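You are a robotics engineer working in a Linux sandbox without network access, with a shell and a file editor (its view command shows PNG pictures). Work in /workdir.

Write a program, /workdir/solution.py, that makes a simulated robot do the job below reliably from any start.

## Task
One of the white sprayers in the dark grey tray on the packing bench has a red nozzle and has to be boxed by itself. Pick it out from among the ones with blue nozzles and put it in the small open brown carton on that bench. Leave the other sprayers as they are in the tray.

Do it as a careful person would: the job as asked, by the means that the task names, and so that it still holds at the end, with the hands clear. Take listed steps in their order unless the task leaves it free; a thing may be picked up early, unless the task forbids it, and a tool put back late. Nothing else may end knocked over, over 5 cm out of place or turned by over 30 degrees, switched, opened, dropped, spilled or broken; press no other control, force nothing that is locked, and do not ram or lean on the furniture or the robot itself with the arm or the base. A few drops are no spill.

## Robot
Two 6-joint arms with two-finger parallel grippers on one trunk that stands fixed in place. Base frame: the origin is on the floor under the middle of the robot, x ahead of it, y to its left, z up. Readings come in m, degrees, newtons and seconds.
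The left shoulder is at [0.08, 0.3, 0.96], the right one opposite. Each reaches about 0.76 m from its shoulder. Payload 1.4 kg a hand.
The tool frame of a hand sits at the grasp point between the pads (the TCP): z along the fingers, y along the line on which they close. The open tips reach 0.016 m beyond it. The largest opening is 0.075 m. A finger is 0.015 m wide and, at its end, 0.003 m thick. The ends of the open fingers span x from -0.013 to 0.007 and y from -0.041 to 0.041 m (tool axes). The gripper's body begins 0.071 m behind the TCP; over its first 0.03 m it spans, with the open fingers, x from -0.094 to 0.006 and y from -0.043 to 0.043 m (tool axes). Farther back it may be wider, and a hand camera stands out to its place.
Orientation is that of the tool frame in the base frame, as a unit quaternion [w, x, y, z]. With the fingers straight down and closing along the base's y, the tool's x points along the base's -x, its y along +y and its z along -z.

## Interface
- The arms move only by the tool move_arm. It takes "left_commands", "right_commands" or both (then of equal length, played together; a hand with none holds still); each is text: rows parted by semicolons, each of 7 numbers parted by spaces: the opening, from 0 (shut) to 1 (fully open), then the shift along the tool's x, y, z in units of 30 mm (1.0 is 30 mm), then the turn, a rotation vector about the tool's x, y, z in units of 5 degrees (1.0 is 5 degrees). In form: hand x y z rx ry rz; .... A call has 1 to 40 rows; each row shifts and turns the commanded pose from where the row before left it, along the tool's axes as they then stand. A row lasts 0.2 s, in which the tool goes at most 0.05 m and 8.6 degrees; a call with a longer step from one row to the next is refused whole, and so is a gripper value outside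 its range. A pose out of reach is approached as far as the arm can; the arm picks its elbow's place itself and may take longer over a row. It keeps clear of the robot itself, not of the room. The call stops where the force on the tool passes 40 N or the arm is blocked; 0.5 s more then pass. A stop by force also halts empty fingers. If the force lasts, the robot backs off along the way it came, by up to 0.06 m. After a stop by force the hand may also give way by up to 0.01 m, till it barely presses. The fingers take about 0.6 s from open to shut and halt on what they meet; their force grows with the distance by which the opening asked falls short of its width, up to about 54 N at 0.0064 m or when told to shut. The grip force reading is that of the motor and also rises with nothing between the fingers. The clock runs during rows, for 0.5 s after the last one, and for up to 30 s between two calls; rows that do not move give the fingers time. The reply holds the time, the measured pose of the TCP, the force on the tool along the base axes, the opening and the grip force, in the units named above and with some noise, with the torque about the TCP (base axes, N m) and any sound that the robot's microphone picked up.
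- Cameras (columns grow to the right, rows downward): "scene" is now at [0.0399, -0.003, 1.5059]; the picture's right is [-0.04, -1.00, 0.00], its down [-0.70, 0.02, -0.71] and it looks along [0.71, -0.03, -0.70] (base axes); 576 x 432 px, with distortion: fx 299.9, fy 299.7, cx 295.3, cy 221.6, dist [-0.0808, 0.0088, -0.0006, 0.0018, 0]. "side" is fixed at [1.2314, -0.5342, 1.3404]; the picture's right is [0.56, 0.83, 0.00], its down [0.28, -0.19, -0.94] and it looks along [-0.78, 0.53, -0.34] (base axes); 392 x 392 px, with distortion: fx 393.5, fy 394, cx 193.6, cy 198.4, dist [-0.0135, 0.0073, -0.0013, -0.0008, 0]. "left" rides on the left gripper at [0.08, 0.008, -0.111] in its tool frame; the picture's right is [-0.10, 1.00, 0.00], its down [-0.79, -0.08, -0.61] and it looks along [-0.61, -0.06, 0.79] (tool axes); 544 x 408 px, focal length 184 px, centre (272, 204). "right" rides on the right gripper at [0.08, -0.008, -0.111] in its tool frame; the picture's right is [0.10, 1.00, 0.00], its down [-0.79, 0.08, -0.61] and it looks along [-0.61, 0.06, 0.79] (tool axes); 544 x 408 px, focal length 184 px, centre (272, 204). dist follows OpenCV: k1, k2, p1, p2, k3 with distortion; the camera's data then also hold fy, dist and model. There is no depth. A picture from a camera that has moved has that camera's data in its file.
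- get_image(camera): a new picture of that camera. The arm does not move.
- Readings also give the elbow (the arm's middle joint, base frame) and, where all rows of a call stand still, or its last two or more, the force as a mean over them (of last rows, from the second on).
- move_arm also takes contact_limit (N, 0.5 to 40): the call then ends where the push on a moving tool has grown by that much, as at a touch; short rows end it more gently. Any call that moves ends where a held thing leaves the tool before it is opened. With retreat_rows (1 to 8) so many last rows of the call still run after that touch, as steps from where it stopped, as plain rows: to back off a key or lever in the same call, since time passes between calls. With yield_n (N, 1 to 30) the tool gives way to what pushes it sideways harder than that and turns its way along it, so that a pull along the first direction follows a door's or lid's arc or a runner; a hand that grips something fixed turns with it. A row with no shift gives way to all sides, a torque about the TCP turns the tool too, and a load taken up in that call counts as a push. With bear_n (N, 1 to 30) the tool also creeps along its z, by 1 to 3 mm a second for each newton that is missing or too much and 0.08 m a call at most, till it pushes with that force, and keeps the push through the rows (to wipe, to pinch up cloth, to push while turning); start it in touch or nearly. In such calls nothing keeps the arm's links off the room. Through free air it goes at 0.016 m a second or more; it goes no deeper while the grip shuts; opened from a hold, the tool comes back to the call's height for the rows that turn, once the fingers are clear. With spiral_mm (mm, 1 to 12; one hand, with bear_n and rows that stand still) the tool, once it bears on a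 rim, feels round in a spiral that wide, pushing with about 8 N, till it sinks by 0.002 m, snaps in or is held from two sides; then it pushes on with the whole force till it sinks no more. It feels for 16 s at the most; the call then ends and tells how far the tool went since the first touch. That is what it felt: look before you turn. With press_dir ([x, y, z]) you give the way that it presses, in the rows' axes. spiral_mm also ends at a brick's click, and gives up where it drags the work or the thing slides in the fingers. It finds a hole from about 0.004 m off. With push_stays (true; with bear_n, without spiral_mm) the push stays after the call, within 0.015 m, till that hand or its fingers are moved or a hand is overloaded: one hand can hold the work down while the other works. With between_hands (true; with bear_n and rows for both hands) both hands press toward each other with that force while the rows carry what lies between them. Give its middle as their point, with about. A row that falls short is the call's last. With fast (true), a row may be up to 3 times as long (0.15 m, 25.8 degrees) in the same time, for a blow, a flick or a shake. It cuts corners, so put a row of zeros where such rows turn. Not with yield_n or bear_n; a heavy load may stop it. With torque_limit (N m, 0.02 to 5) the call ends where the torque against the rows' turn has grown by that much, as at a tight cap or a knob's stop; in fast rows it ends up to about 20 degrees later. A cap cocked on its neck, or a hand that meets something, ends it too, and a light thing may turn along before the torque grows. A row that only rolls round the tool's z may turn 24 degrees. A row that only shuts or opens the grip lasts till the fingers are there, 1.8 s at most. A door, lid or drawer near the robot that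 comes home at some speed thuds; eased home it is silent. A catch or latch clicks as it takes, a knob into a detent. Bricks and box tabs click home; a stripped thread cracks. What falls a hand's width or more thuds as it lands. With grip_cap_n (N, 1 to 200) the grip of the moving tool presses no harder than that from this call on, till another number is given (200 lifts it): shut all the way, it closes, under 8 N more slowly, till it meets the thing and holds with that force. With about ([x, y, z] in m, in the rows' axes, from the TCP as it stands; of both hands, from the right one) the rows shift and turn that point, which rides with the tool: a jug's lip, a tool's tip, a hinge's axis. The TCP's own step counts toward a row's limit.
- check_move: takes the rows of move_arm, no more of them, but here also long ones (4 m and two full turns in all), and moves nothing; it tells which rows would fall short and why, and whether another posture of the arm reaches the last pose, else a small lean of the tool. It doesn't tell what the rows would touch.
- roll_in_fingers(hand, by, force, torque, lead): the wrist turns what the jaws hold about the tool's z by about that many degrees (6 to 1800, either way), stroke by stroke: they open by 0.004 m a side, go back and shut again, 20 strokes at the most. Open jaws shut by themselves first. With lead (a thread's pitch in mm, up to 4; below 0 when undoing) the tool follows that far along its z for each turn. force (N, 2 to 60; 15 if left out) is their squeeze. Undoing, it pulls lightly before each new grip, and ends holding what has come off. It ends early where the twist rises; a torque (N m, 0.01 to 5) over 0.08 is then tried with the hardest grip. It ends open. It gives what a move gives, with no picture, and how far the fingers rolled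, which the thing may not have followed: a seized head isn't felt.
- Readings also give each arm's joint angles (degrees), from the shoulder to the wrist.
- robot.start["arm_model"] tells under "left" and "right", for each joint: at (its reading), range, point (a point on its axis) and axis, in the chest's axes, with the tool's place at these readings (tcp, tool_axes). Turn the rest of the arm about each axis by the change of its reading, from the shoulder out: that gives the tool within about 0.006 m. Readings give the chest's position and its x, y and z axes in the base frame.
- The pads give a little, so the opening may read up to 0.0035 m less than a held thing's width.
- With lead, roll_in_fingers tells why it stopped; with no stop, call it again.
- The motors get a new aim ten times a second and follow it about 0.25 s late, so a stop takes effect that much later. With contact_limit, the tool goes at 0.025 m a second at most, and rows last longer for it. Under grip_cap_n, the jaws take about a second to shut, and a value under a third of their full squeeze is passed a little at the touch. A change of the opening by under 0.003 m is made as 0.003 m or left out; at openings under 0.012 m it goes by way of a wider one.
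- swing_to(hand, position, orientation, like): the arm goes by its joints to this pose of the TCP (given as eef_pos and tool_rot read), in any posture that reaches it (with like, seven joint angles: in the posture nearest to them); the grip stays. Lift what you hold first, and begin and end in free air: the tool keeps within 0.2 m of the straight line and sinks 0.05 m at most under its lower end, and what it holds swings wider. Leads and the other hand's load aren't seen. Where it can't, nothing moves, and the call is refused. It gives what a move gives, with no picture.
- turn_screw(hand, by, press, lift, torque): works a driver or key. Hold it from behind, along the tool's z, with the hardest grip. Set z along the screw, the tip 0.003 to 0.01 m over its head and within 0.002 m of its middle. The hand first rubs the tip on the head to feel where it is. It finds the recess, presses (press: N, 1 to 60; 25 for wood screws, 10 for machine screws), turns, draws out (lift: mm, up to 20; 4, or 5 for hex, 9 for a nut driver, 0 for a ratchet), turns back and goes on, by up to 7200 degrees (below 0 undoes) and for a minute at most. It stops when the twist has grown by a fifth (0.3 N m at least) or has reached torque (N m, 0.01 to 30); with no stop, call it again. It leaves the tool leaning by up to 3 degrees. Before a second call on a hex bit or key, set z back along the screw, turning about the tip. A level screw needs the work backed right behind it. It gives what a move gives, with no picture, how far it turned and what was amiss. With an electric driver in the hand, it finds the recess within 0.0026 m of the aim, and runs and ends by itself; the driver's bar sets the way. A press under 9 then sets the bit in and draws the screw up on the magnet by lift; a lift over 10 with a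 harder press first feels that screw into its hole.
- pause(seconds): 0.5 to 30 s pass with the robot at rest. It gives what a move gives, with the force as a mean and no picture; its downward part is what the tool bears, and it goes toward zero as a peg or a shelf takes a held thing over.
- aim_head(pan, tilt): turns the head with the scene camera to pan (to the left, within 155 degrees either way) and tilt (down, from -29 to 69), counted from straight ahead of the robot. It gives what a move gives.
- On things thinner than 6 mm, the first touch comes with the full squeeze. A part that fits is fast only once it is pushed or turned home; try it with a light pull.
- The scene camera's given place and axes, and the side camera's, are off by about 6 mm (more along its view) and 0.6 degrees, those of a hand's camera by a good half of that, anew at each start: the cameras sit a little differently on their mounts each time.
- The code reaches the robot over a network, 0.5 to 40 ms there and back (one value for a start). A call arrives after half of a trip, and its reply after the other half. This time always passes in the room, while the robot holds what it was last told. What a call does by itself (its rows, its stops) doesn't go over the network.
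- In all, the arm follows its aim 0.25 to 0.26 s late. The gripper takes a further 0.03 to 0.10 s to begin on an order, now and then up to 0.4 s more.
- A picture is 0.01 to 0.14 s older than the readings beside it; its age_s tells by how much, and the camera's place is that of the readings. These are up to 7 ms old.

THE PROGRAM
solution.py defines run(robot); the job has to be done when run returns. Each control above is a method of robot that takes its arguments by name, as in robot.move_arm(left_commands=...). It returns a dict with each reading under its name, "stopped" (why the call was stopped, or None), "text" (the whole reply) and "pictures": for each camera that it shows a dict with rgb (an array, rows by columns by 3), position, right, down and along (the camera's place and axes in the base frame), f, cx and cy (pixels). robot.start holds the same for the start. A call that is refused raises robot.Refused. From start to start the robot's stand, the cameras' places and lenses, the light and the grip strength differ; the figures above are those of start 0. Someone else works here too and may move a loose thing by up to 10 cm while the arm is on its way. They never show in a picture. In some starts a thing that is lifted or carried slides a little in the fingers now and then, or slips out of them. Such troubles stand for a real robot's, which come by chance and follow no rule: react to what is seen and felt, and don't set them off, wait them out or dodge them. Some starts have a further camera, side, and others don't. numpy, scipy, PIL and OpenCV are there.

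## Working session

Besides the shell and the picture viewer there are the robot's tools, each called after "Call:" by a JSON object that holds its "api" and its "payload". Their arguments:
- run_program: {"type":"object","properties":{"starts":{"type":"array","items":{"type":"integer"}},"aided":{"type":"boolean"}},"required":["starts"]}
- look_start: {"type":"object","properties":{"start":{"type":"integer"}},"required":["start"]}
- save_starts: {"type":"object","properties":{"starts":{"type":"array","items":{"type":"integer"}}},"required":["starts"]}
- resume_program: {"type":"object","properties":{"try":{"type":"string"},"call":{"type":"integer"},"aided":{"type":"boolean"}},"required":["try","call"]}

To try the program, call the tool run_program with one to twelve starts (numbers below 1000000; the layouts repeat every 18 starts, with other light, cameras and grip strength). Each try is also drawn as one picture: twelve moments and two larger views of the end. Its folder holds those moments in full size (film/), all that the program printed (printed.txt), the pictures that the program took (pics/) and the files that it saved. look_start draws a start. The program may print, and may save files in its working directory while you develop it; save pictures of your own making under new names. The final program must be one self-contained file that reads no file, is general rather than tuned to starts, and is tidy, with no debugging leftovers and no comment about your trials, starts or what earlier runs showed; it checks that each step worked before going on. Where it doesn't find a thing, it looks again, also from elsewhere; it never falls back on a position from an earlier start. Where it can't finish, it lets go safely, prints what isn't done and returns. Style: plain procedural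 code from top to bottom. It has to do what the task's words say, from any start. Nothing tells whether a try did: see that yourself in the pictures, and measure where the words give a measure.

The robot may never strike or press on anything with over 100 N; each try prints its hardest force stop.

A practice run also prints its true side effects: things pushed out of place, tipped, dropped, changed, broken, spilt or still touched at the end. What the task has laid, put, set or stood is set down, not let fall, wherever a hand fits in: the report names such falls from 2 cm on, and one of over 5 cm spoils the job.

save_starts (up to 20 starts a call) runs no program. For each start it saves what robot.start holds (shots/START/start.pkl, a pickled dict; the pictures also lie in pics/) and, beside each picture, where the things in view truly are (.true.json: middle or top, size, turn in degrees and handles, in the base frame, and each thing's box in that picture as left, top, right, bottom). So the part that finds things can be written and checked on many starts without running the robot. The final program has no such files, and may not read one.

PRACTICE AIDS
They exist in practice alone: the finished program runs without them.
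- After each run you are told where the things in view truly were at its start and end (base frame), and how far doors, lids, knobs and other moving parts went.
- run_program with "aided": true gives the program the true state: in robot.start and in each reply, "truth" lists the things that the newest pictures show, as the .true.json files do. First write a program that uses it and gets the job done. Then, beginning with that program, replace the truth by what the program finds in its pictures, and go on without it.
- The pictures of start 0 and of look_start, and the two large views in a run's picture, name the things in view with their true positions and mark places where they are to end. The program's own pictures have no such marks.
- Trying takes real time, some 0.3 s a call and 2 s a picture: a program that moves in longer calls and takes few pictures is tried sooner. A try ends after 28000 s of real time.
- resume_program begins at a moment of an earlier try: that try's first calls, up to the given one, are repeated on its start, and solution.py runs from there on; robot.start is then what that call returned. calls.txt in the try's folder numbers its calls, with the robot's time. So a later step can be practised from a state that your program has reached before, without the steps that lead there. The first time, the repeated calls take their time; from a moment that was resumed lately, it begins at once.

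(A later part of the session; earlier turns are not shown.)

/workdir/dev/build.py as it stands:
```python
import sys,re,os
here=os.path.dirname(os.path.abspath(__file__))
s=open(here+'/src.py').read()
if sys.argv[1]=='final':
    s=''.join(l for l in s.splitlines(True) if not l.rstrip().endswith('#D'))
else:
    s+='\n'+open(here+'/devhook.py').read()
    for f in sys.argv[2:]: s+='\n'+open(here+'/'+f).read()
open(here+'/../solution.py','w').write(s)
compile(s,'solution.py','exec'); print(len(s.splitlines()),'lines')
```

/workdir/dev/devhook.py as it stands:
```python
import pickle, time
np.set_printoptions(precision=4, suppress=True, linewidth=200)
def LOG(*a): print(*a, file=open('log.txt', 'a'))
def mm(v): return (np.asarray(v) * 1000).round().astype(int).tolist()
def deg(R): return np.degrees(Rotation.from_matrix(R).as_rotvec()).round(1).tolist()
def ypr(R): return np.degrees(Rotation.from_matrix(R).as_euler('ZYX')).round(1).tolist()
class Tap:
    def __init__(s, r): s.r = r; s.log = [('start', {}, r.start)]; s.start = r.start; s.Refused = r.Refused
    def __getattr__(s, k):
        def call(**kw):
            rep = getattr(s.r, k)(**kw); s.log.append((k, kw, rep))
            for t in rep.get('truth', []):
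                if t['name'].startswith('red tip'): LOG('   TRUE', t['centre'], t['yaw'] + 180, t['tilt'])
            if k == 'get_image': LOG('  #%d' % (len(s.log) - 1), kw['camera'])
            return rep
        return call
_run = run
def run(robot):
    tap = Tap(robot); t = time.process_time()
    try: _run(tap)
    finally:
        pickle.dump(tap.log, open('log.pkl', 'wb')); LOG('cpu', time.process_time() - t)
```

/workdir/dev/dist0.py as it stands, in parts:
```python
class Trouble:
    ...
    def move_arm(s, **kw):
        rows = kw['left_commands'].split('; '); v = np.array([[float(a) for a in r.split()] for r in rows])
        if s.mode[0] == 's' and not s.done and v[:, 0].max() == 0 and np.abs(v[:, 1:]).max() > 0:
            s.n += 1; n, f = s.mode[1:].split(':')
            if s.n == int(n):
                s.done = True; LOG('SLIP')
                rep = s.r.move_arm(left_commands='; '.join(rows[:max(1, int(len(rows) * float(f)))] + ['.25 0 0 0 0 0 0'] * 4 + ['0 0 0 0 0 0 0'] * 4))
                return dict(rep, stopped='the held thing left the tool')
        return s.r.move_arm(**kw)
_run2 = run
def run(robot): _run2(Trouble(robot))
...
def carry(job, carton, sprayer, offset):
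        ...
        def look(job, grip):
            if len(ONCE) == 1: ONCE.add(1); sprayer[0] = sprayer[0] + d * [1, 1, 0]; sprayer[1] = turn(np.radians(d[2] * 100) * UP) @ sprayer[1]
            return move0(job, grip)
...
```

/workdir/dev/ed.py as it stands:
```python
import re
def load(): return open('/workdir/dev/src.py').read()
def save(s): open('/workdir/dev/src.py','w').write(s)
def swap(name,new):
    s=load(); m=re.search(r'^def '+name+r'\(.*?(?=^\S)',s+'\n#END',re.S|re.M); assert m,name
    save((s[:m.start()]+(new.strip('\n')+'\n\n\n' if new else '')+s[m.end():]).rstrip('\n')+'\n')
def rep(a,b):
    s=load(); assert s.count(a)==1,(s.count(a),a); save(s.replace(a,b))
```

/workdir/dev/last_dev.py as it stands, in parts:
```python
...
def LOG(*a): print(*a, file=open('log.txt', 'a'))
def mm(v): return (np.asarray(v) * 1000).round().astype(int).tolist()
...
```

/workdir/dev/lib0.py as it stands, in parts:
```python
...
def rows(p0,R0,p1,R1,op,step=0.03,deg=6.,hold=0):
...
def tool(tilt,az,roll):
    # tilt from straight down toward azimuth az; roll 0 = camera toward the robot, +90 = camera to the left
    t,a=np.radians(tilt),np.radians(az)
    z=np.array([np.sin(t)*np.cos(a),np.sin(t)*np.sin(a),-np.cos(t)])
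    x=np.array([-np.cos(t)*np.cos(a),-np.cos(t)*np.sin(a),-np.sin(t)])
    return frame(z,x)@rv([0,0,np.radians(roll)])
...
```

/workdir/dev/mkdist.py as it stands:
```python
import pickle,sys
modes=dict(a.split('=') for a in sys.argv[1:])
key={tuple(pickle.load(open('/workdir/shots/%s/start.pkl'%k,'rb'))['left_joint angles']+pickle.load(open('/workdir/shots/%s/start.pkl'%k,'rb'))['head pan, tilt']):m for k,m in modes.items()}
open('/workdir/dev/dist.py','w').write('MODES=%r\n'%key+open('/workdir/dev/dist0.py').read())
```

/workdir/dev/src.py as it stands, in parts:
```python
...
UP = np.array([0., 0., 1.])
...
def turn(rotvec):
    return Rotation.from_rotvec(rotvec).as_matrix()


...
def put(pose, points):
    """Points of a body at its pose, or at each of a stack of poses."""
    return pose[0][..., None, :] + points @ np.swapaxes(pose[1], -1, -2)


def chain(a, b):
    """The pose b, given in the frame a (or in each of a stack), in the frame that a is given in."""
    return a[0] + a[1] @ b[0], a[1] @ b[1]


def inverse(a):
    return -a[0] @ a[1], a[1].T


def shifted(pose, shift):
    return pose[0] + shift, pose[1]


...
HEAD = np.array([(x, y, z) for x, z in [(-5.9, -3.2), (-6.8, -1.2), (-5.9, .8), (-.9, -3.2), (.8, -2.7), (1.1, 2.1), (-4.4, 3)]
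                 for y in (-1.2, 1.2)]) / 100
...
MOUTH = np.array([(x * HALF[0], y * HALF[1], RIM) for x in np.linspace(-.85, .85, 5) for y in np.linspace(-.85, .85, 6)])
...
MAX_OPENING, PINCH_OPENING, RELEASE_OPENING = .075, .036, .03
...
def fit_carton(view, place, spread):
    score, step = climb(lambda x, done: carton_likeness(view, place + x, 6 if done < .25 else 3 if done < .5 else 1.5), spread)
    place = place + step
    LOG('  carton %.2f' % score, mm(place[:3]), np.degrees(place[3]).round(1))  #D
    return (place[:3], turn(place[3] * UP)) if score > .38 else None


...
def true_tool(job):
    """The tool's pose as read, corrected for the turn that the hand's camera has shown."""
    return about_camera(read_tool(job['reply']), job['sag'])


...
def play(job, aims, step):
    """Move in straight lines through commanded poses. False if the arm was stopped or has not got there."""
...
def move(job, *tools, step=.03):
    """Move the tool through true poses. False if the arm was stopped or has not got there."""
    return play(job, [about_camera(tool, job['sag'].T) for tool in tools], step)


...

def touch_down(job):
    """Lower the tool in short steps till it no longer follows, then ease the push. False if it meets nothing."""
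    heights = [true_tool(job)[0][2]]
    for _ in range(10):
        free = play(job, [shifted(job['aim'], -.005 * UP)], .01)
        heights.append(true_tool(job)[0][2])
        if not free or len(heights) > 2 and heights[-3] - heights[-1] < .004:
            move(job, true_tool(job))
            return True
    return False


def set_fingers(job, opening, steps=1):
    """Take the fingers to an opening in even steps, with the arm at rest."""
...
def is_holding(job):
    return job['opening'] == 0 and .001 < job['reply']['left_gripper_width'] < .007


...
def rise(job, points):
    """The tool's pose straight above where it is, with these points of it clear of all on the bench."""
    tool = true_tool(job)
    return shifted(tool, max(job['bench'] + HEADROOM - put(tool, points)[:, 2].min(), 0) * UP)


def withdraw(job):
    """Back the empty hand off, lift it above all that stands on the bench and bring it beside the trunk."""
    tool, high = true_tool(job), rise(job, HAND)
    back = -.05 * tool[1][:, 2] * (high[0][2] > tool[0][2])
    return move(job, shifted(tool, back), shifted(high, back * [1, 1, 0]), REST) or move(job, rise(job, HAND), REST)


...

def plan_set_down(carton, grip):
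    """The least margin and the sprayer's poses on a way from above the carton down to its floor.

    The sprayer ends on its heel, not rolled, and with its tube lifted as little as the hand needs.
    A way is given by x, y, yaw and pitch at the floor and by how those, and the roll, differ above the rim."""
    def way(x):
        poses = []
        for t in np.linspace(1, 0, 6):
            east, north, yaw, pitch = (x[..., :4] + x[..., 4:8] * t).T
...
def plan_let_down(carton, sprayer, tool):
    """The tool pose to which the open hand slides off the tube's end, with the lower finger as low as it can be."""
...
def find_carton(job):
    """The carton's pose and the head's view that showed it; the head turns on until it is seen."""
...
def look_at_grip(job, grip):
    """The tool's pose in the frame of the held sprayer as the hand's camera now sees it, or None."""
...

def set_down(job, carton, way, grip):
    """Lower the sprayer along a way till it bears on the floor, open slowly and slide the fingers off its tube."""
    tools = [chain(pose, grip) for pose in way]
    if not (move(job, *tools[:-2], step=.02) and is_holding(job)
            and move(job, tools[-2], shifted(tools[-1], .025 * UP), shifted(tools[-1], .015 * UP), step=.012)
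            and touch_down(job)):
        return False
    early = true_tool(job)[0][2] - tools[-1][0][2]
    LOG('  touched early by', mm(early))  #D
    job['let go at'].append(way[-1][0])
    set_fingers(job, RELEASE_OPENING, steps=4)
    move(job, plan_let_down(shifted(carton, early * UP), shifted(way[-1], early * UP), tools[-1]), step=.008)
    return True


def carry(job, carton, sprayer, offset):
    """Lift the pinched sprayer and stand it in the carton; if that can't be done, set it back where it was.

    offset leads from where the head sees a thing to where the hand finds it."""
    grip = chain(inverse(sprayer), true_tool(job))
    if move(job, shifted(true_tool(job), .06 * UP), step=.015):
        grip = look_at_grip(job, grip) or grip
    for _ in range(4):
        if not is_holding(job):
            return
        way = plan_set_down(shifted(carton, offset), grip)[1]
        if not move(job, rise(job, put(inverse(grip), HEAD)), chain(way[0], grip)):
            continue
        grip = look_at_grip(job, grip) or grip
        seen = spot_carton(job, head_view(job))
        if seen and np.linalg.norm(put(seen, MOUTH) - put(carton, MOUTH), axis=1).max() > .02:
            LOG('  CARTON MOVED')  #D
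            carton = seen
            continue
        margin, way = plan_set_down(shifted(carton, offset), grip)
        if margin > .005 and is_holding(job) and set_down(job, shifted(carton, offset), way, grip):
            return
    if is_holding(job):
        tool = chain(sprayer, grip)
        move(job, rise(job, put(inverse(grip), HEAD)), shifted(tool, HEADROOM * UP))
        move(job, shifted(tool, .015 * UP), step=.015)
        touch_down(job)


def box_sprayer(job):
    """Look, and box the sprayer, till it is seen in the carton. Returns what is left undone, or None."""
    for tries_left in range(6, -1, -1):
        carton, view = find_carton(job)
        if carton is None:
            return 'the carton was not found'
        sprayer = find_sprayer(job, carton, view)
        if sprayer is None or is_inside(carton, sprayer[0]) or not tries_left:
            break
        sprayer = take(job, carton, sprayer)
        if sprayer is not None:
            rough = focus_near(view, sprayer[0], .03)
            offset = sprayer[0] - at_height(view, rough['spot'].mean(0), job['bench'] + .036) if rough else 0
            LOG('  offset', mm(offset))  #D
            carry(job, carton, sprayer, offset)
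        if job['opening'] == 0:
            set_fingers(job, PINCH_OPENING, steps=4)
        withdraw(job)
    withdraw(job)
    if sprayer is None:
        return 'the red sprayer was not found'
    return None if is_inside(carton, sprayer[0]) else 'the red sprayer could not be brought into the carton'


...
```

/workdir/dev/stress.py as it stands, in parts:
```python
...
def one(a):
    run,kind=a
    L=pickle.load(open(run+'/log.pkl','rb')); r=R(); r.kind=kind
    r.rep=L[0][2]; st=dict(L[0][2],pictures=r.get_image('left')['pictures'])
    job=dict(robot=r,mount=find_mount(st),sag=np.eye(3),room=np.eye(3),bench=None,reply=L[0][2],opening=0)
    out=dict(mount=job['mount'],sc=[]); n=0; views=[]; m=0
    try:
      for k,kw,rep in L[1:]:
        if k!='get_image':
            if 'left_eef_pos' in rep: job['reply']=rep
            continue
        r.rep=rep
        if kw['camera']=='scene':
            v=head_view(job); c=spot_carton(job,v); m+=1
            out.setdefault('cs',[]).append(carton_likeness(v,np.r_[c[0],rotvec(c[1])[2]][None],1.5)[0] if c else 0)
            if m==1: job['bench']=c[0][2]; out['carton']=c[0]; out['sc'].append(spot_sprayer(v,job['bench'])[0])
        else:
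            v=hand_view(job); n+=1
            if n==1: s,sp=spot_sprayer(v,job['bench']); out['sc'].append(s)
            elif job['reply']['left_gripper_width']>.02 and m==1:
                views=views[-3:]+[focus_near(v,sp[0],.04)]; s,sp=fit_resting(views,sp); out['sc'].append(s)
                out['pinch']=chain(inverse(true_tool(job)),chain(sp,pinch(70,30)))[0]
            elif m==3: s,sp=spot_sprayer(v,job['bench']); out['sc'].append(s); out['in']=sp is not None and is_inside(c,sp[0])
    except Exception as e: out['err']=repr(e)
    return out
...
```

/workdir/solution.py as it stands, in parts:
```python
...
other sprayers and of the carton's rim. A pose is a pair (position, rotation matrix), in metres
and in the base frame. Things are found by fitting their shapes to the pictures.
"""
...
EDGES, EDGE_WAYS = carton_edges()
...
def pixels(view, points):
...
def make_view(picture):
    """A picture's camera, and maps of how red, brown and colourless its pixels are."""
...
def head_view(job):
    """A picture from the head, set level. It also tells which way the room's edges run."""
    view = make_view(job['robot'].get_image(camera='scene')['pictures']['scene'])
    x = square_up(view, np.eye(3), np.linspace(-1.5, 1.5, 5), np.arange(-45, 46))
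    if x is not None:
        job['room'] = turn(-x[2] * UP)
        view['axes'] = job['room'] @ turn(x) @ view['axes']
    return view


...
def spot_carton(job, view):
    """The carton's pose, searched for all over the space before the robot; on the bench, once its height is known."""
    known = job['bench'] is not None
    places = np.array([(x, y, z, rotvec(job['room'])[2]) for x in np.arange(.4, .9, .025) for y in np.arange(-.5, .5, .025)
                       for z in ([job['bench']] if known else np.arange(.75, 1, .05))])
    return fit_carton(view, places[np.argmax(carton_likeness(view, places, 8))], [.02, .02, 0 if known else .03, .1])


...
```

Call:
{"api": "run_program", "payload": {"starts": [6,7,8,9], "aided": true}}

```text
start 6: the program ran to its end; ended at 72 s after 40 calls; force stops 0; side effects: none; picture: runs/017_start6/film.png
truly, at the start (base frame, m): red tipped sprayer middle [0.571, 0.258, 0.954], turned -88.0 degrees; trigger sprayer middle [0.575, 0.371, 0.954], turned -92.0 degrees; sprayer trigger middle [0.574, 0.342, 0.921], turned to -0.0 degrees (shut 0.0, open 20.0); sprayer trigger middle [0.572, 0.229, 0.921], turned to -0.0 degrees (shut 0.0, open 20.0); small carton near flap middle [0.504, -0.11, 0.974], turned to 158.0 degrees (shut -90.0, open 158.0); trigger sprayer middle [0.575, 0.484, 0.954], turned -92.0 degrees; sprayer trigger middle [0.574, 0.455, 0.921], turned to -0.0 degrees (shut 0.0, open 20.0); trigger sprayer middle [0.639, 0.371, 0.954], turned -89.0 degrees; grey lane tray middle [0.64, 0.33, 0.894], turned -90.0 degrees; sprayer trigger middle [0.64, 0.342, 0.921], turned to -0.0 degrees (shut 0.0, open 20.0); sprayer trigger middle [0.64, 0.229, 0.921], turned to -0.0 degrees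 (shut 0.0, open 20.0); trigger sprayer middle [0.639, 0.258, 0.954], turned -89.0 degrees; trigger sprayer middle [0.639, 0.484, 0.954], turned -89.0 degrees; small carton right flap middle [0.66, -0.301, 0.969], turned to 158.0 degrees (shut -90.0, open 158.0); sprayer trigger middle [0.64, 0.455, 0.921], turned to -0.0 degrees (shut 0.0, open 20.0); trigger sprayer middle [0.708, 0.371, 0.954], turned -91.0 degrees
truly, at the end (base frame, m): red tipped sprayer middle [0.647, -0.083, 0.956], turned -96.0 degrees; small open carton top [0.66, -0.11, 0.886], turned -90.0 degrees; small carton near flap middle [0.504, -0.11, 0.974], turned to 158.0 degrees (shut -90.0, open 158.0); sprayer trigger middle [0.574, 0.455, 0.921], turned to -0.0 degrees (shut 0.0, open 20.0); sprayer trigger middle [0.574, 0.342, 0.921], turned to -0.0 degrees (shut 0.0, open 20.0); trigger sprayer middle [0.575, 0.484, 0.954], turned -92.0 degrees; small carton right flap middle [0.66, -0.301, 0.969], turned to 158.0 degrees (shut -90.0, open 158.0); trigger sprayer middle [0.575, 0.371, 0.954], turned -92.0 degrees; sprayer trigger middle [0.644, -0.111, 0.923], turned to -0.0 degrees (shut 0.0, open 20.0); small open carton middle [0.66, -0.11, 0.955], turned -90.0 degrees; sprayer trigger middle [0.64, 0.455, 0.921], turned to -0.0 degrees (shut 0.0, open 20.0); sprayer trigger middle [0.64, 0.342, 0.921], turned to -0.0 degrees (shut 0.0, open 20.0); trigger sprayer middle [0.639, 0.484, 0.954], turned -89.0 degrees; trigger sprayer middle [0.639, 0.371, 0.954], turned -89.0 degrees; grey lane tray middle [0.64, 0.33, 0.894], turned -90.0 degrees; sprayer trigger middle [0.64, 0.229, 0.921], turned to -0.0 degrees (shut 0.0, open 20.0)
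truly, parts that move: sprayer trigger turns from 0 (shut) to 20 (open) degrees: -0 at the start, -0 to -0 on the way, -0 at the end; sprayer trigger turns from 0 (shut) to 20 (open) degrees: -0 at the start, -0 to -0 on the way, -0 at the end; small carton near flap turns from -90 (shut) to 158 (open) degrees: 158 at the start, 158 to 158 on the way, 158 at the end; sprayer trigger turns from 0 (shut) to 20 (open) degrees: -0 at the start, -0 to -0 on the way, -0 at the end; sprayer trigger turns from 0 (shut) to 20 (open) degrees: -0 at the start, -0 to -0 on the way, -0 at the end; sprayer trigger turns from 0 (shut) to 20 (open) degrees: -0 at the start, -0 to -0 on the way, -0 at the end; small carton right flap turns from -90 (shut) to 158 (open) degrees: 158 at the start, 158 to 158 on the way, 158 at the end; sprayer trigger turns from 0 (shut) to 20 (open) degrees: -0 at the start, -0 to -0 on the way, -0 at the end
The red sprayer is in the carton.

start 7: the program ran to its end; ended at 84 s after 48 calls; force stops 0; side effects: none; picture: runs/017_start7/film.png
truly, at the start (base frame, m): red tipped sprayer middle [0.521, 0.258, 0.954], turned -88.0 degrees; trigger sprayer middle [0.525, 0.371, 0.954], turned -92.0 degrees; sprayer trigger middle [0.524, 0.342, 0.921], turned to -0.0 degrees (shut 0.0, open 20.0); sprayer trigger middle [0.522, 0.229, 0.921], turned to -0.0 degrees (shut 0.0, open 20.0); trigger sprayer middle [0.525, 0.484, 0.954], turned -92.0 degrees; small carton near flap middle [0.454, -0.11, 0.974], turned to 158.0 degrees (shut -90.0, open 158.0); sprayer trigger middle [0.524, 0.455, 0.921], turned to -0.0 degrees (shut 0.0, open 20.0); grey lane tray middle [0.59, 0.33, 0.894], turned -90.0 degrees; trigger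 sprayer middle [0.589, 0.371, 0.954], turned -89.0 degrees; sprayer trigger middle [0.59, 0.342, 0.921], turned to -0.0 degrees (shut 0.0, open 20.0); sprayer trigger middle [0.59, 0.229, 0.921], turned to -0.0 degrees (shut 0.0, open 20.0); trigger sprayer middle [0.589, 0.258, 0.954], turned -89.0 degrees; trigger sprayer middle [0.589, 0.484, 0.954], turned -89.0 degrees; small carton right flap middle [0.61, -0.301, 0.969], turned to 158.0 degrees (shut -90.0, open 158.0); sprayer trigger middle [0.59, 0.455, 0.921], turned to -0.0 degrees (shut 0.0, open 20.0); trigger sprayer middle [0.658, 0.371, 0.954], turned -91.0 degrees
truly, at the end (base frame, m): red tipped sprayer middle [0.569, -0.144, 0.956], turned -115.0 degrees; small carton near flap middle [0.454, -0.11, 0.974], turned to 158.0 degrees (shut -90.0, open 158.0); sprayer trigger middle [0.557, -0.17, 0.923], turned to -0.0 degrees (shut 0.0, open 20.0); sprayer trigger middle [0.524, 0.342, 0.921], turned to -0.0 degrees (shut 0.0, open 20.0); sprayer trigger middle [0.524, 0.455, 0.921], turned to -0.0 degrees (shut 0.0, open 20.0); trigger sprayer middle [0.525, 0.484, 0.954], turned -92.0 degrees; small carton right flap middle [0.61, -0.301, 0.969], turned to 158.0 degrees (shut -90.0, open 158.0); trigger sprayer middle [0.525, 0.371, 0.954], turned -92.0 degrees; small open carton middle [0.61, -0.11, 0.955], turned -90.0 degrees; sprayer trigger middle [0.59, 0.342, 0.921], turned to -0.0 degrees (shut 0.0, open 20.0); sprayer trigger middle [0.59, 0.455, 0.921], turned to -0.0 degrees (shut 0.0, open 20.0); trigger sprayer middle [0.589, 0.484, 0.954], turned -89.0 degrees; trigger sprayer middle [0.589, 0.371, 0.954], turned -89.0 degrees; grey lane tray middle [0.59, 0.33, 0.894], turned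 -90.0 degrees; sprayer trigger middle [0.59, 0.229, 0.921], turned to -0.0 degrees (shut 0.0, open 20.0); trigger sprayer middle [0.589, 0.258, 0.954], turned -89.0 degrees
truly, parts that move: sprayer trigger turns from 0 (shut) to 20 (open) degrees: -0 at the start, -0 to -0 on the way, -0 at the end; sprayer trigger turns from 0 (shut) to 20 (open) degrees: -0 at the start, -0 to -0 on the way, -0 at the end; small carton near flap turns from -90 (shut) to 158 (open) degrees: 158 at the start, 158 to 158 on the way, 158 at the end; sprayer trigger turns from 0 (shut) to 20 (open) degrees: -0 at the start, -0 to -0 on the way, -0 at the end; sprayer trigger turns from 0 (shut) to 20 (open) degrees: -0 at the start, -0 to -0 on the way, -0 at the end; sprayer trigger turns from 0 (shut) to 20 (open) degrees: -0 at the start, -0 to -0 on the way, -0 at the end; small carton right flap turns from -90 (shut) to 158 (open) degrees: 158 at the start, 158 to 158 on the way, 158 at the end; sprayer trigger turns from 0 (shut) to 20 (open) degrees: -0 at the start, -0 to -0 on the way, -0 at the end
The red sprayer is in the carton.

start 8: the program ran to its end; ended at 69 s after 36 calls; force stops 0; side effects: none; picture: runs/017_start8/film.png
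truly, at the start (base frame, m): red tipped sprayer middle [0.571, 0.208, 0.954], turned -88.0 degrees; small carton near flap middle [0.504, -0.16, 0.974], turned to 158.0 degrees (shut -90.0, open 158.0); trigger sprayer middle [0.575, 0.321, 0.954], turned -92.0 degrees; sprayer trigger middle [0.574, 0.292, 0.921], turned to -0.0 degrees (shut 0.0, open 20.0); trigger sprayer middle [0.575, 0.434, 0.954], turned -92.0 degrees; sprayer trigger middle [0.574, 0.405, 0.921], turned to -0.0 degrees (shut 0.0, open 20.0); sprayer trigger middle [0.572, 0.179, 0.921], turned to -0.0 degrees (shut 0.0, open 20.0); grey lane tray middle [0.64, 0.28, 0.894], turned -90.0 degrees; sprayer trigger middle [0.64, 0.292, 0.921], turned to -0.0 degrees (shut 0.0, open 20.0); trigger sprayer middle [0.639, 0.321, 0.954], turned -89.0 degrees; trigger sprayer middle [0.639, 0.434, 0.954], turned -89.0 degrees; sprayer trigger middle [0.64, 0.405, 0.921], turned to -0.0 degrees (shut 0.0, open 20.0); sprayer trigger middle [0.64, 0.179, 0.921], turned to -0.0 degrees (shut 0.0, open 20.0); trigger sprayer middle [0.639, 0.208, 0.954], turned -89.0 degrees; small carton right flap middle [0.66, -0.351, 0.969], turned to 158.0 degrees (shut -90.0, open 158.0); small open carton middle [0.66, -0.16, 0.955], turned -90.0 degrees
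truly, at the end (base frame, m): red tipped sprayer middle [0.615, -0.122, 0.956], turned -99.0 degrees; small open carton top [0.66, -0.16, 0.886], turned -90.0 degrees; small carton near flap middle [0.504, -0.16, 0.974], turned to 158.0 degrees (shut -90.0, open 158.0); sprayer trigger middle [0.61, -0.15, 0.923], turned to -0.0 degrees (shut 0.0, open 20.0); sprayer trigger middle [0.574, 0.405, 0.921], turned to -0.0 degrees (shut 0.0, open 20.0); trigger sprayer middle [0.575, 0.434, 0.954], turned -92.0 degrees; sprayer trigger middle [0.574, 0.292, 0.921], turned to -0.0 degrees (shut 0.0, open 20.0); small carton right flap middle [0.66, -0.351, 0.969], turned to 158.0 degrees (shut -90.0, open 158.0); trigger sprayer middle [0.575, 0.321, 0.954], turned -92.0 degrees; small open carton middle [0.66, -0.16, 0.955], turned -90.0 degrees; sprayer trigger middle [0.64, 0.405, 0.921], turned to -0.0 degrees (shut 0.0, open 20.0); trigger sprayer middle [0.639, 0.434, 0.954], turned -89.0 degrees; sprayer trigger middle [0.64, 0.292, 0.921], turned to -0.0 degrees (shut 0.0, open 20.0); trigger sprayer middle [0.639, 0.321, 0.954], turned -89.0 degrees; grey lane tray middle [0.64, 0.28, 0.894], turned -90.0 degrees
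truly, parts that move: small carton near flap turns from -90 (shut) to 158 (open) degrees: 158 at the start, 158 to 158 on the way, 158 at the end; sprayer trigger turns from 0 (shut) to 20 (open) degrees: -0 at the start, -0 to -0 on the way, -0 at the end; sprayer trigger turns from 0 (shut) to 20 (open) degrees: -0 at the start, -0 to -0 on the way, -0 at the end; sprayer trigger turns from 0 (shut) to 20 (open) degrees: -0 at the start, -0 to -0 on the way, -0 at the end; sprayer trigger turns from 0 (shut) to 20 (open) degrees: -0 at the start, -0 to -0 on the way, -0 at the end; sprayer trigger turns from 0 (shut) to 20 (open) degrees: -0 at the start, -0 to -0 on the way, -0 at the end; sprayer trigger turns from 0 (shut) to 20 (open) degrees: -0 at the start, -0 to -0 on the way, -0 at the end; small carton right flap turns from -90 (shut) to 158 (open) degrees: 158 at the start, 158 to 158 on the way, 158 at the end
The red sprayer is in the carton.

start 9: the program ran to its end; ended at 97 s after 59 calls; force stops 0; side effects: stray red on the floor; small carton was pushed out of place; picture: runs/017_start9/film.png
truly, at the start (base frame, m): red tipped sprayer middle [0.571, 0.258, 0.954], turned -88.0 degrees; small open carton top [0.66, -0.11, 0.886], turned -90.0 degrees; trigger sprayer middle [0.575, 0.371, 0.954], turned -92.0 degrees; sprayer trigger middle [0.574, 0.342, 0.921], turned to -0.0 degrees (shut 0.0, open 20.0); sprayer trigger middle [0.572, 0.229, 0.921], turned to -0.0 degrees (shut 0.0, open 20.0); small carton near flap middle [0.504, -0.11, 0.974], turned to 158.0 degrees (shut -90.0, open 158.0); trigger sprayer middle [0.575, 0.484, 0.954], turned -92.0 degrees; sprayer trigger middle [0.574, 0.455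, 0.921], turned to -0.0 degrees (shut 0.0, open 20.0); trigger sprayer middle [0.639, 0.371, 0.954], turned -89.0 degrees; grey lane tray middle [0.64, 0.33, 0.894], turned -90.0 degrees; sprayer trigger middle [0.64, 0.342, 0.921], turned to -0.0 degrees (shut 0.0, open 20.0); sprayer trigger middle [0.64, 0.229, 0.921], turned to -0.0 degrees (shut 0.0, open 20.0); trigger sprayer middle [0.639, 0.258, 0.954], turned -89.0 degrees; trigger sprayer middle [0.639, 0.484, 0.954], turned -89.0 degrees; small carton right flap middle [0.66, -0.301, 0.969], turned to 158.0 degrees (shut -90.0, open 158.0); sprayer trigger middle [0.64, 0.455, 0.921], turned to -0.0 degrees (shut 0.0, open 20.0)
truly, at the end (base frame, m): red tipped sprayer middle [-0.394, 0.623, 0.011], turned -5.0 degrees; small open carton top [0.592, -0.013, 0.886], turned -104.0 degrees; small carton right flap middle [0.547, -0.199, 0.969], turned to 158.1 degrees (shut -90.0, open 158.0); sprayer trigger middle [0.574, 0.377, 0.921], turned to -0.0 degrees (shut 0.0, open 20.0); small carton near flap middle [0.441, 0.023, 0.973], turned to 158.4 degrees (shut -90.0, open 158.0); trigger sprayer middle [0.576, 0.405, 0.954], turned -95.0 degrees; trigger sprayer middle [0.581, 0.518, 0.954], turned -95.0 degrees; sprayer trigger middle [0.579, 0.49, 0.921], turned to -0.0 degrees (shut 0.0, open 20.0); small open carton middle [0.592, -0.013, 0.955], turned -104.0 degrees; sprayer trigger middle [0.639, 0.374, 0.921], turned to -0.0 degrees (shut 0.0, open 20.0); trigger sprayer middle [0.64, 0.402, 0.954], turned -92.0 degrees; sprayer trigger middle [0.636, 0.267, 0.921], turned to -0.0 degrees (shut 0.0, open 20.0); trigger sprayer middle [0.646, 0.515, 0.954], turned -92.0 degrees; sprayer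 trigger middle [0.645, 0.487, 0.921], turned to -0.0 degrees (shut 0.0, open 20.0); grey lane tray middle [0.639, 0.362, 0.894], turned -93.0 degrees; trigger sprayer middle [0.638, 0.295, 0.954], turned -95.0 degrees
truly, parts that move: sprayer trigger turns from 0 (shut) to 20 (open) degrees: -0 at the start, -0 to -0 on the way, -0 at the end; sprayer trigger turns from 0 (shut) to 20 (open) degrees: -0 at the start, -0 to -0 on the way, -0 at the end; small carton near flap turns from -90 (shut) to 158 (open) degrees: 158 at the start, 158 to 158.4 on the way, 158.4 at the end; sprayer trigger turns from 0 (shut) to 20 (open) degrees: -0 at the start, -0 to -0 on the way, -0 at the end; sprayer trigger turns from 0 (shut) to 20 (open) degrees: -0 at the start, -0 to -0 on the way, -0 at the end; sprayer trigger turns from 0 (shut) to 20 (open) degrees: -0 at the start, -0 to -0 on the way, -0 at the end; small carton right flap turns from -90 (shut) to 158 (open) degrees: 158 at the start, 158 to 158.1 on the way, 158.1 at the end; sprayer trigger turns from 0 (shut) to 20 (open) degrees: -0 at the start, -0 to -0 on the way, -0 at the end
Not done: the red sprayer was not found.
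```

```bash
cd /workdir; grep -n '' runs/017_start9/log.txt | grep -v -E 'square|gaps|#[0-9]' | sed -n '45,125p' | cut -d: -f2- | uniq | cut -c1-190
```

```text
   TRUE [0.606, -0.086, 1.136] 92.0 8
  in hand 1.92 [614, -115, 1083] [99.0, -3.2, -4.6] pinch [9, 0, 4] turned [2.8, 0.2, 5.5]
   TRUE [0.606, -0.086, 1.136] 93.0 8
  carton 0.53 [652, -109, 883] -1.4
  plan [10, -23] [102.   9.] [-26, 17] [ 2. -9. -7.] 59 [67, 23, 25]
   TRUE [0.631, -0.088, 1.111] 95.0 9
move t 39.9 [608, -27, 1197] off [5, 0, -21] [2.0, 2.1, -0.3] F [2.1, -1.8, -1.8] w 0.0031 26.1  reach 24
   TRUE [0.631, -0.088, 1.111] 95.0 9
  in hand 2.02 [639, -117, 1059] [101.4, -3.0, -5.3] pinch [9, 0, 4] turned [0.6, -0.3, -0.6]
   TRUE [0.631, -0.088, 1.111] 95.0 9
  carton 0.52 [653, -108, 883] -1.3
  plan [5, -26] [99.  9.] [-28, 14] [ 2. -8. -8.] 60 [65, 23, 26]
   TRUE [0.629, -0.087, 1.166] 95.0 10
move t 43.1 [606, -32, 1197] off [2, 8, 31] [0.8, 1.0, 1.7] F [3.2, -0.9, 1.6] w 0.0031 25.7 STOP None ['left hand out of reach, approached as far as the arm can: row 2 (row 2: the arm is st
anchor
   TRUE [0.628, -0.087, 1.163] 95.0 10
  plan [5, -26] [99.  9.] [-28, 14] [ 2. -8. -8.] 60 [65, 23, 26]
   TRUE [0.628, -0.093, 1.117] 94.0 9
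move t 45.3 [606, -32, 1197] off [4, 1, -12] [0.9, 1.3, 0.4] F [9.4, -4.8, 4.7] w 0.0031 25.5  reach 24
   TRUE [0.628, -0.093, 1.117] 94.0 9
  in hand 1.97 [635, -123, 1068] [101.4, -2.4, -4.6] pinch [9, 1, 4] turned [1.5, -0.3, 1.1]
   TRUE [0.628, -0.093, 1.118] 94.0 9
  carton 0.51 [652, -109, 883] -1.3
  plan [-1, -30] [96.  9.] [-27, 14] [ 3. -8. -7.] 63 [61, 23, 27]
   TRUE [0.626, -0.093, 1.176] 94.0 11
move t 47.8 [461, 326, 1205] off [146, -354, 30] [1.6, -5.1, 0.1] F [-0.2, -0.4, 2.9] w 0.0031 25.8 STOP None ['left hand out of reach, approached as far as the arm can: row 2 (row 2: the ar
anchor
   TRUE [0.626, -0.092, 1.174] 94.0 11
   TRUE [0.488, 0.237, 1.054] 77.0 126
move t 55.4 [461, 326, 1028] off [1, -3, 11] [-0.7, -1.2, 0.1] F [-0.3, -2.5, 1.7] w 0.0032 21.6  reach 115
   TRUE [0.486, 0.238, 1.052] 79.0 132
move t 56.1 [461, 326, 1023] off [1, -3, 11] [-0.9, -1.0, 0.0] F [1.1, -1.7, 3.2] w 0.0032 21.3  reach 112
   TRUE [0.484, 0.238, 1.051] 82.0 138
move t 56.9 [461, 326, 1018] off [1, -2, 12] [-0.8, -1.0, -0.1] F [-0.1, -1.0, 3.3] w 0.0032 21.9  reach 109
   TRUE [0.482, 0.238, 1.05] 85.0 143
move t 57.6 [461, 326, 1013] off [2, -2, 13] [-0.8, -1.3, 0.1] F [0.6, -0.3, 3.9] w 0.0032 21.5  reach 106
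   TRUE [0.481, 0.238, 1.048] 87.0 145
move t 58.3 [461, 326, 1008] off [2, -2, 16] [-0.6, -1.7, -0.0] F [0.7, 0.2, 3.2] w 0.0034 22.1  reach 103
   TRUE [0.48, 0.238, 1.047] 89.0 147
move t 59.0 [461, 326, 1003] off [2, -2, 18] [-1.0, -2.0, -0.1] F [0.6, -1.5, 5.7] w 0.0034 22.8  reach 100
   TRUE [0.48, 0.238, 1.046] 91.0 150
move t 59.8 [461, 326, 998] off [3, -2, 20] [-1.2, -2.2, -0.0] F [0.4, -0.3, 6.0] w 0.0038 23.1  reach 98
   TRUE [0.479, 0.238, 1.044] 92.0 152
move t 60.5 [461, 326, 993] off [4, -2, 22] [-1.6, -2.5, 0.1] F [1.1, -0.7, 6.0] w 0.0038 24.7  reach 95
   TRUE [0.478, 0.239, 1.043] 93.0 153
move t 61.2 [461, 326, 988] off [4, -2, 24] [-2.1, -2.6, 0.1] F [0.4, 0.0, 6.4] w 0.004 24.8  reach 92
   TRUE [0.478, 0.239, 1.042] 94.0 154
move t 62.0 [461, 326, 983] off [4, -3, 26] [-2.3, -2.9, -0.0] F [0.0, 0.0, 4.6] w 0.0041 27.1  reach 90
   TRUE [0.478, 0.239, 1.04] 95.0 156
move t 62.7 [461, 326, 978] off [5, -3, 27] [-2.7, -3.1, 0.0] F [1.5, -0.8, 6.4] w 0.0045 28.6  reach 88
   TRUE [-0.394, 0.623, 0.011] 175.0 87
move t 64.4 [461, 326, 978] off [0, -2, 3] [-0.2, -0.4, 0.0] F [-0.9, -1.1, 1.0] w 0.0358 0.1  reach 88
   TRUE [-0.394, 0.623, 0.011] 175.0 87
move t 68.7 [301, 399, 1149] off [2, 0, 1] [-0.5, -0.1, 0.2] F [0.3, -1.2, -2.0] w 0.0358 0.1  reach 124
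   TRUE [-0.394, 0.623, 0.011] 175.0 87
  carton 0.61 [584, -11, 883] -12.7
   TRUE [-0.394, 0.623, 0.011] 175.0 87
move t 74.2 [498, -8, 1095] off [-1, 2, 3] [-0.4, -0.2, 0.8] F [-6.5, 9.1, -4.9] w 0.0358 0.1  reach 43
   TRUE [-0.394, 0.623, 0.011] 175.0 87
move t 78.3 [503, 287, 1100] off [1, -1, -1] [0.5, -0.2, -0.1] F [-2.6, -1.3, -4.2] w 0.0358 0.0  reach 59
   TRUE [-0.394, 0.623, 0.011] 175.0 87
move t 81.0 [410, 81, 1106] off [-2, 0, 3] [-0.7, -0.1, 0.2] F [-5.6, 5.6, -7.4] w 0.0358 0.0  reach 26
   TRUE [-0.394, 0.623, 0.011] 175.0 87
move t 83.0 [557, 142, 1112] off [-3, -2, 4] [-0.6, -0.0, -0.1] F [0.4, -2.0, 1.3] w 0.0358 0.1  reach 37
   TRUE [-0.394, 0.623, 0.011] 175.0 87
move t 86.4 [417, 449, 1103] off [0, 0, 1] [0.5, -0.2, 0.1] F [0.9, 0.7, 0.4] w 0.0358 0.2  reach 95
   TRUE [-0.394, 0.623, 0.011] 175.0 87
move t 91.7 [306, -40, 1101] off [2, 1, 3] [-0.3, -0.1, 0.6] F [-2.5, 7.3, -5.8] w 0.0358 0.1  reach 9
   TRUE [-0.394, 0.623, 0.011] 175.0 87
move t 97.1 [302, 388, 1146] off [-3, -1, -1] [0.5, 0.6, 0.0] F [0.6, -1.0, 0.6] w 0.0358 0.1  reach 115
cpu 19.031229747999998
```

View /workdir/runs/017_start9/film.png

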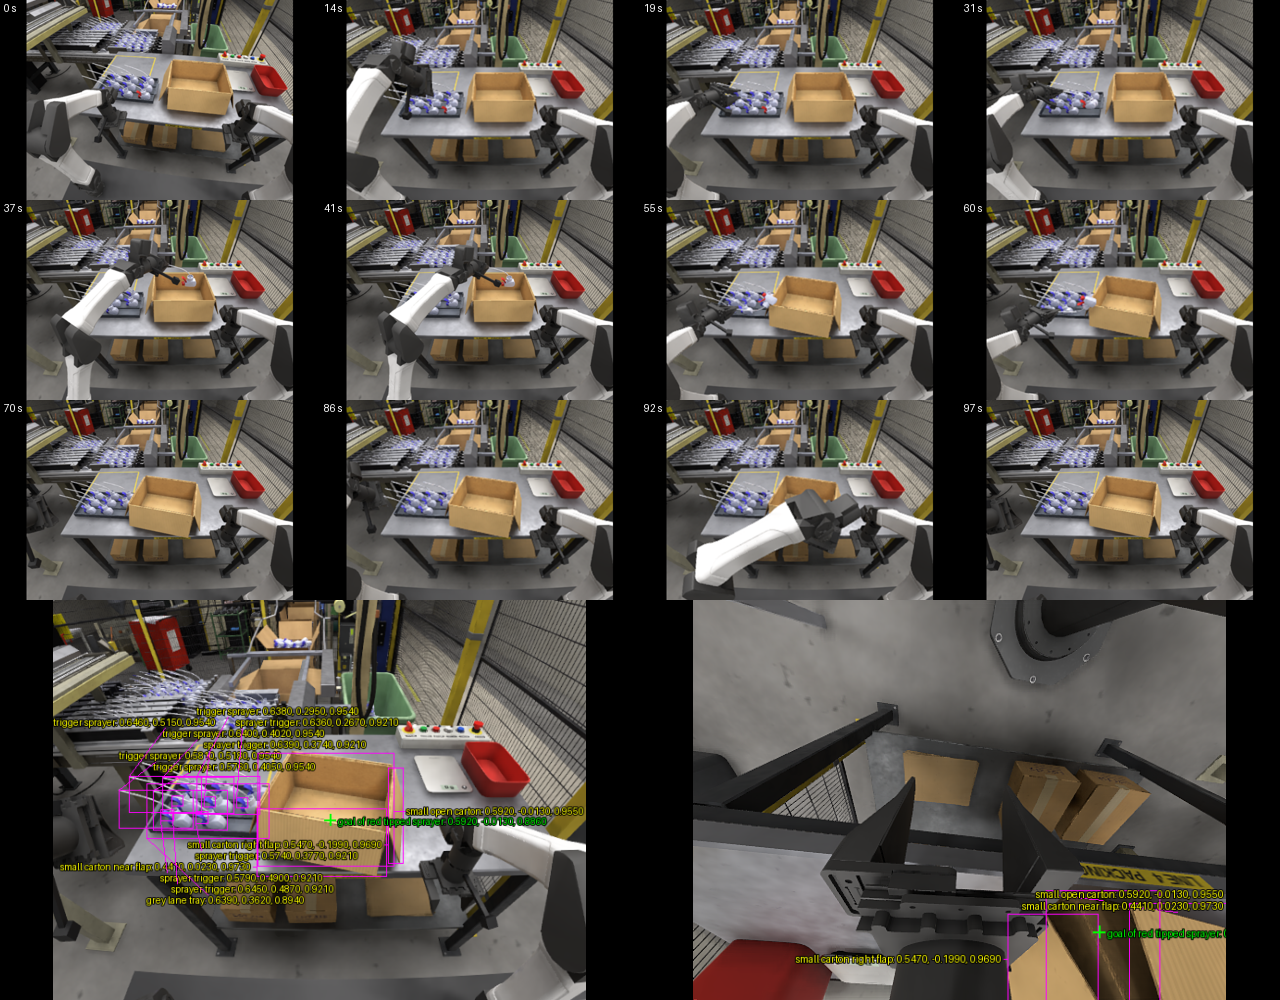

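```bash
cd /workdir/dev
cat > p1.py <<'E'
from ed import *
swap('set_down','''
def set_down(job, carton, way, grip):
    """Lower the sprayer along a way till it bears on the floor, open slowly and slide the fingers off its tube.

    Returns False, with the sprayer still held or lost, if it did not get to the floor."""
    tools = [chain(pose, grip) for pose in way]
    if not (move(job, *tools[:-2], step=.02) and is_holding(job)
            and move(job, tools[-2], shifted(tools[-1], .025 * UP), shifted(tools[-1], .015 * UP), step=.012)
            and touch_down(job, .05)):
        return False
    early = (true_tool(job)[0][2] - tools[-1][0][2]) * UP
    LOG('  touched early by', mm(early[2]))  #D
    job['let go at'].append(way[-1][0])
    set_fingers(job, RELEASE_OPENING, steps=4)
    move(job, plan_let_down(shifted(carton, early), shifted(way[-1], early), tools[-1]), step=.008)
    return True


def lift_out(job, way, grip):
    """Take the held sprayer back up along a way."""
    tools = [chain(pose, grip) for pose in way]
    above = [tool for tool in tools[:0:-1] if tool[0][2] > true_tool(job)[0][2]]
    return move(job, *above, tools[0], step=.02)


def bring_in(job, carton, grip, offset):
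    """Bring the lifted sprayer over the carton, look at both once more and set it down.

    offset leads from where the head sees a thing to where the hand finds it.
    Returns False if the hand is left caught below the carton's rim."""
    for _ in range(4):
        if not is_holding(job):
            break
        if not move(job, chain(plan_set_down(shifted(carton, offset), grip)[1][0], grip)):
            continue
        grip = look_at_grip(job, grip) or grip
        seen = find_carton(job)[0]
        if seen is None:
            break
        if np.linalg.norm(put(seen, MOUTH) - put(carton, MOUTH), axis=1).max() > .02:
            LOG('  CARTON MOVED')  #D
            carton = seen
            continue
        margin, way = plan_set_down(shifted(carton, offset), grip)
        if margin < .005 or not is_holding(job) or set_down(job, shifted(carton, offset), way, grip):
            break
        if not lift_out(job, way, grip):
            return False
    return True
''')
swap('carry','''
def carry(job, carton, sprayer, offset):
    """Lift the pinched sprayer and stand it in the carton. If that can't be done, lower it to where it stood,
    or, if the way back is barred, onto what is below it."""
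    start = true_tool(job)
    grip = chain(inverse(sprayer), start)
    if move(job, shifted(start, .06 * UP), step=.015):
        grip = look_at_grip(job, grip) or grip
    high = rise(job, put(inverse(grip), HEAD))
    clear = is_holding(job) and move(job, high) and bring_in(job, carton, grip, offset)
    if is_holding(job):
        if clear and move(job, high):
            move(job, shifted(chain(sprayer, grip), .015 * UP), step=.015)
        touch_down(job, .015 + max(put(chain(true_tool(job), inverse(grip)), HEAD)[:, 2].min() - job['bench'], .035))
''')
swap('touch_down','''
def touch_down(job, depth):
    """Lower the tool in short steps till it no longer follows, then ease the push. False if it meets nothing."""
    heights = [true_tool(job)[0][2]]
    for _ in range(round(depth / .005)):
        free = play(job, [shifted(job['aim'], -.005 * UP)], .01)
        heights.append(true_tool(job)[0][2])
        if not free or len(heights) > 2 and heights[-3] - heights[-1] < .004:
            move(job, true_tool(job))
            return True
    return False
''')
rep('''            set_fingers(job, PINCH_OPENING, steps=4)
        withdraw(job)
    withdraw(job)
''','''            set_fingers(job, PINCH_OPENING, steps=4)
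        if not withdraw(job):
            return 'the hand could not be brought clear, and the sprayer was not seen in the carton'
    withdraw(job)
''')
E
python3 p1.py; sed -n '/^def find_carton/,/^def find_sprayer/p' src.py
```

```text
def find_carton(job):
    """The carton's pose and the head's view that showed it; the head turns on until it is seen."""
    for pan, tilt in [(0, 45), (-25, 45), (25, 45), (0, 60)]:
        job['robot'].aim_head(pan=pan, tilt=tilt)
        view = head_view(job)
        carton = spot_carton(job, view)
        if carton:
            job['bench'] = carton[0][2]
            return carton, view
    return None, None


def find_sprayer(job, carton, view):
```

```bash
cd /workdir/dev; cat > p1.py <<'E'
from ed import *
rep("touch_down(job, .015 + max(put(chain(true_tool(job), inverse(grip)), HEAD)[:, 2].min() - job['bench'], .035))",
    "touch_down(job, put(chain(true_tool(job), inverse(grip)), HEAD)[:, 2].min() - job['bench'] + .03)")
E
python3 p1.py; cd ..; python3 dev/build.py dev; cat > dev/c1.py <<'E'
import sys,pickle,glob; sys.path.insert(0,'/workdir')
from solution import *
import solution as S
for d in sorted(glob.glob('/workdir/runs/015*'))[:6]:
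    L=pickle.load(open(d+'/log.pkl','rb')); P=[l[2]['pictures']['scene'] for l in L if l[0]=='get_image' and l[1]['camera']=='scene']
    S.LOG=lambda *a:None
    job=dict(room=np.eye(3),bench=None); c=spot_carton(job,make_view(P[0]))
    S.LOG=lambda *a:print(*a,end=' |')
    for p,known in ((P[0],None),(P[0],c[0][2]),(P[1],c[0][2])):
        v=make_view(p); m=cv2.dilate(cv2.fillConvexPoly(np.zeros(v['brown'].shape,np.uint8),cv2.convexHull(pixels(v,put(c,EDGES)).astype(np.int32)),1),np.ones((15,15)))
        v['brown']=v['brown']*(1-m); job['bench']=known; spot_carton(job,v)
    print()
E
python3 dev/c1.py
```

```text
875 lines
  carton 0.19 [439, -118, 666] 4.1 |  carton 0.15 [347, 9, 883] -1.2 |  carton 0.15 [348, 9, 883] -0.9 |
  carton 0.16 [417, -87, 717] 4.3 |  carton 0.12 [895, 8, 884] 0.6 |  carton 0.12 [355, -18, 884] 2.9 |
  carton 0.15 [386, -97, 730] 2.9 |  carton 0.08 [862, 26, 883] -10.6 |  carton 0.27 [1476, -79, 883] -8.7 |
  carton 0.15 [364, 17, 843] -1.1 |  carton 0.14 [352, 6, 874] -0.7 |  carton 0.14 [352, 7, 874] -1.1 |
  carton 0.17 [417, -98, 716] 5.5 |  carton 0.14 [352, 30, 880] 2.9 |  carton 0.14 [352, 30, 880] 2.9 |
  carton 0.15 [393, -98, 724] -1.8 |  carton 0.07 [855, 32, 871] -11.0 |  carton 0.11 [929, -425, 871] 16.3 |
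```

```bash
cd /workdir; sed -i 's/if score > .38 else None/if score > .33 else None/' dev/src.py; python3 - <<'E'
s=open('/workdir/dev/dist0.py').read()
s=s.replace("        return s.r.move_arm(**kw)\n","""        if s.mode[0] == 'b' and not s.done and v[:, 0].max() == 0 and np.abs(v[:, 1:]).max() > 0:
            s.n += 1; n, f = s.mode[1:].split(':')
            if s.n == int(n):
                s.done = True; LOG('BLOCK')
                return dict(s.r.move_arm(left_commands='; '.join(rows[:max(1, int(len(rows) * float(f)))])), stopped='blocked')
        return s.r.move_arm(**kw)
""")
s=s.replace("""sprayer[1] = turn(np.radians(d[2] * 100) * UP) @ sprayer[1]""","""sprayer[1] = turn(np.radians(d[2] * 100) * UP) @ sprayer[1]""")
open('/workdir/dev/dist0.py','w').write(s)
E
python3 dev/mkdist.py 9=p-9:0:10 10=p0:0:0 11=b5:0.7; python3 dev/build.py dev dist.py
```

```text
925 lines
```

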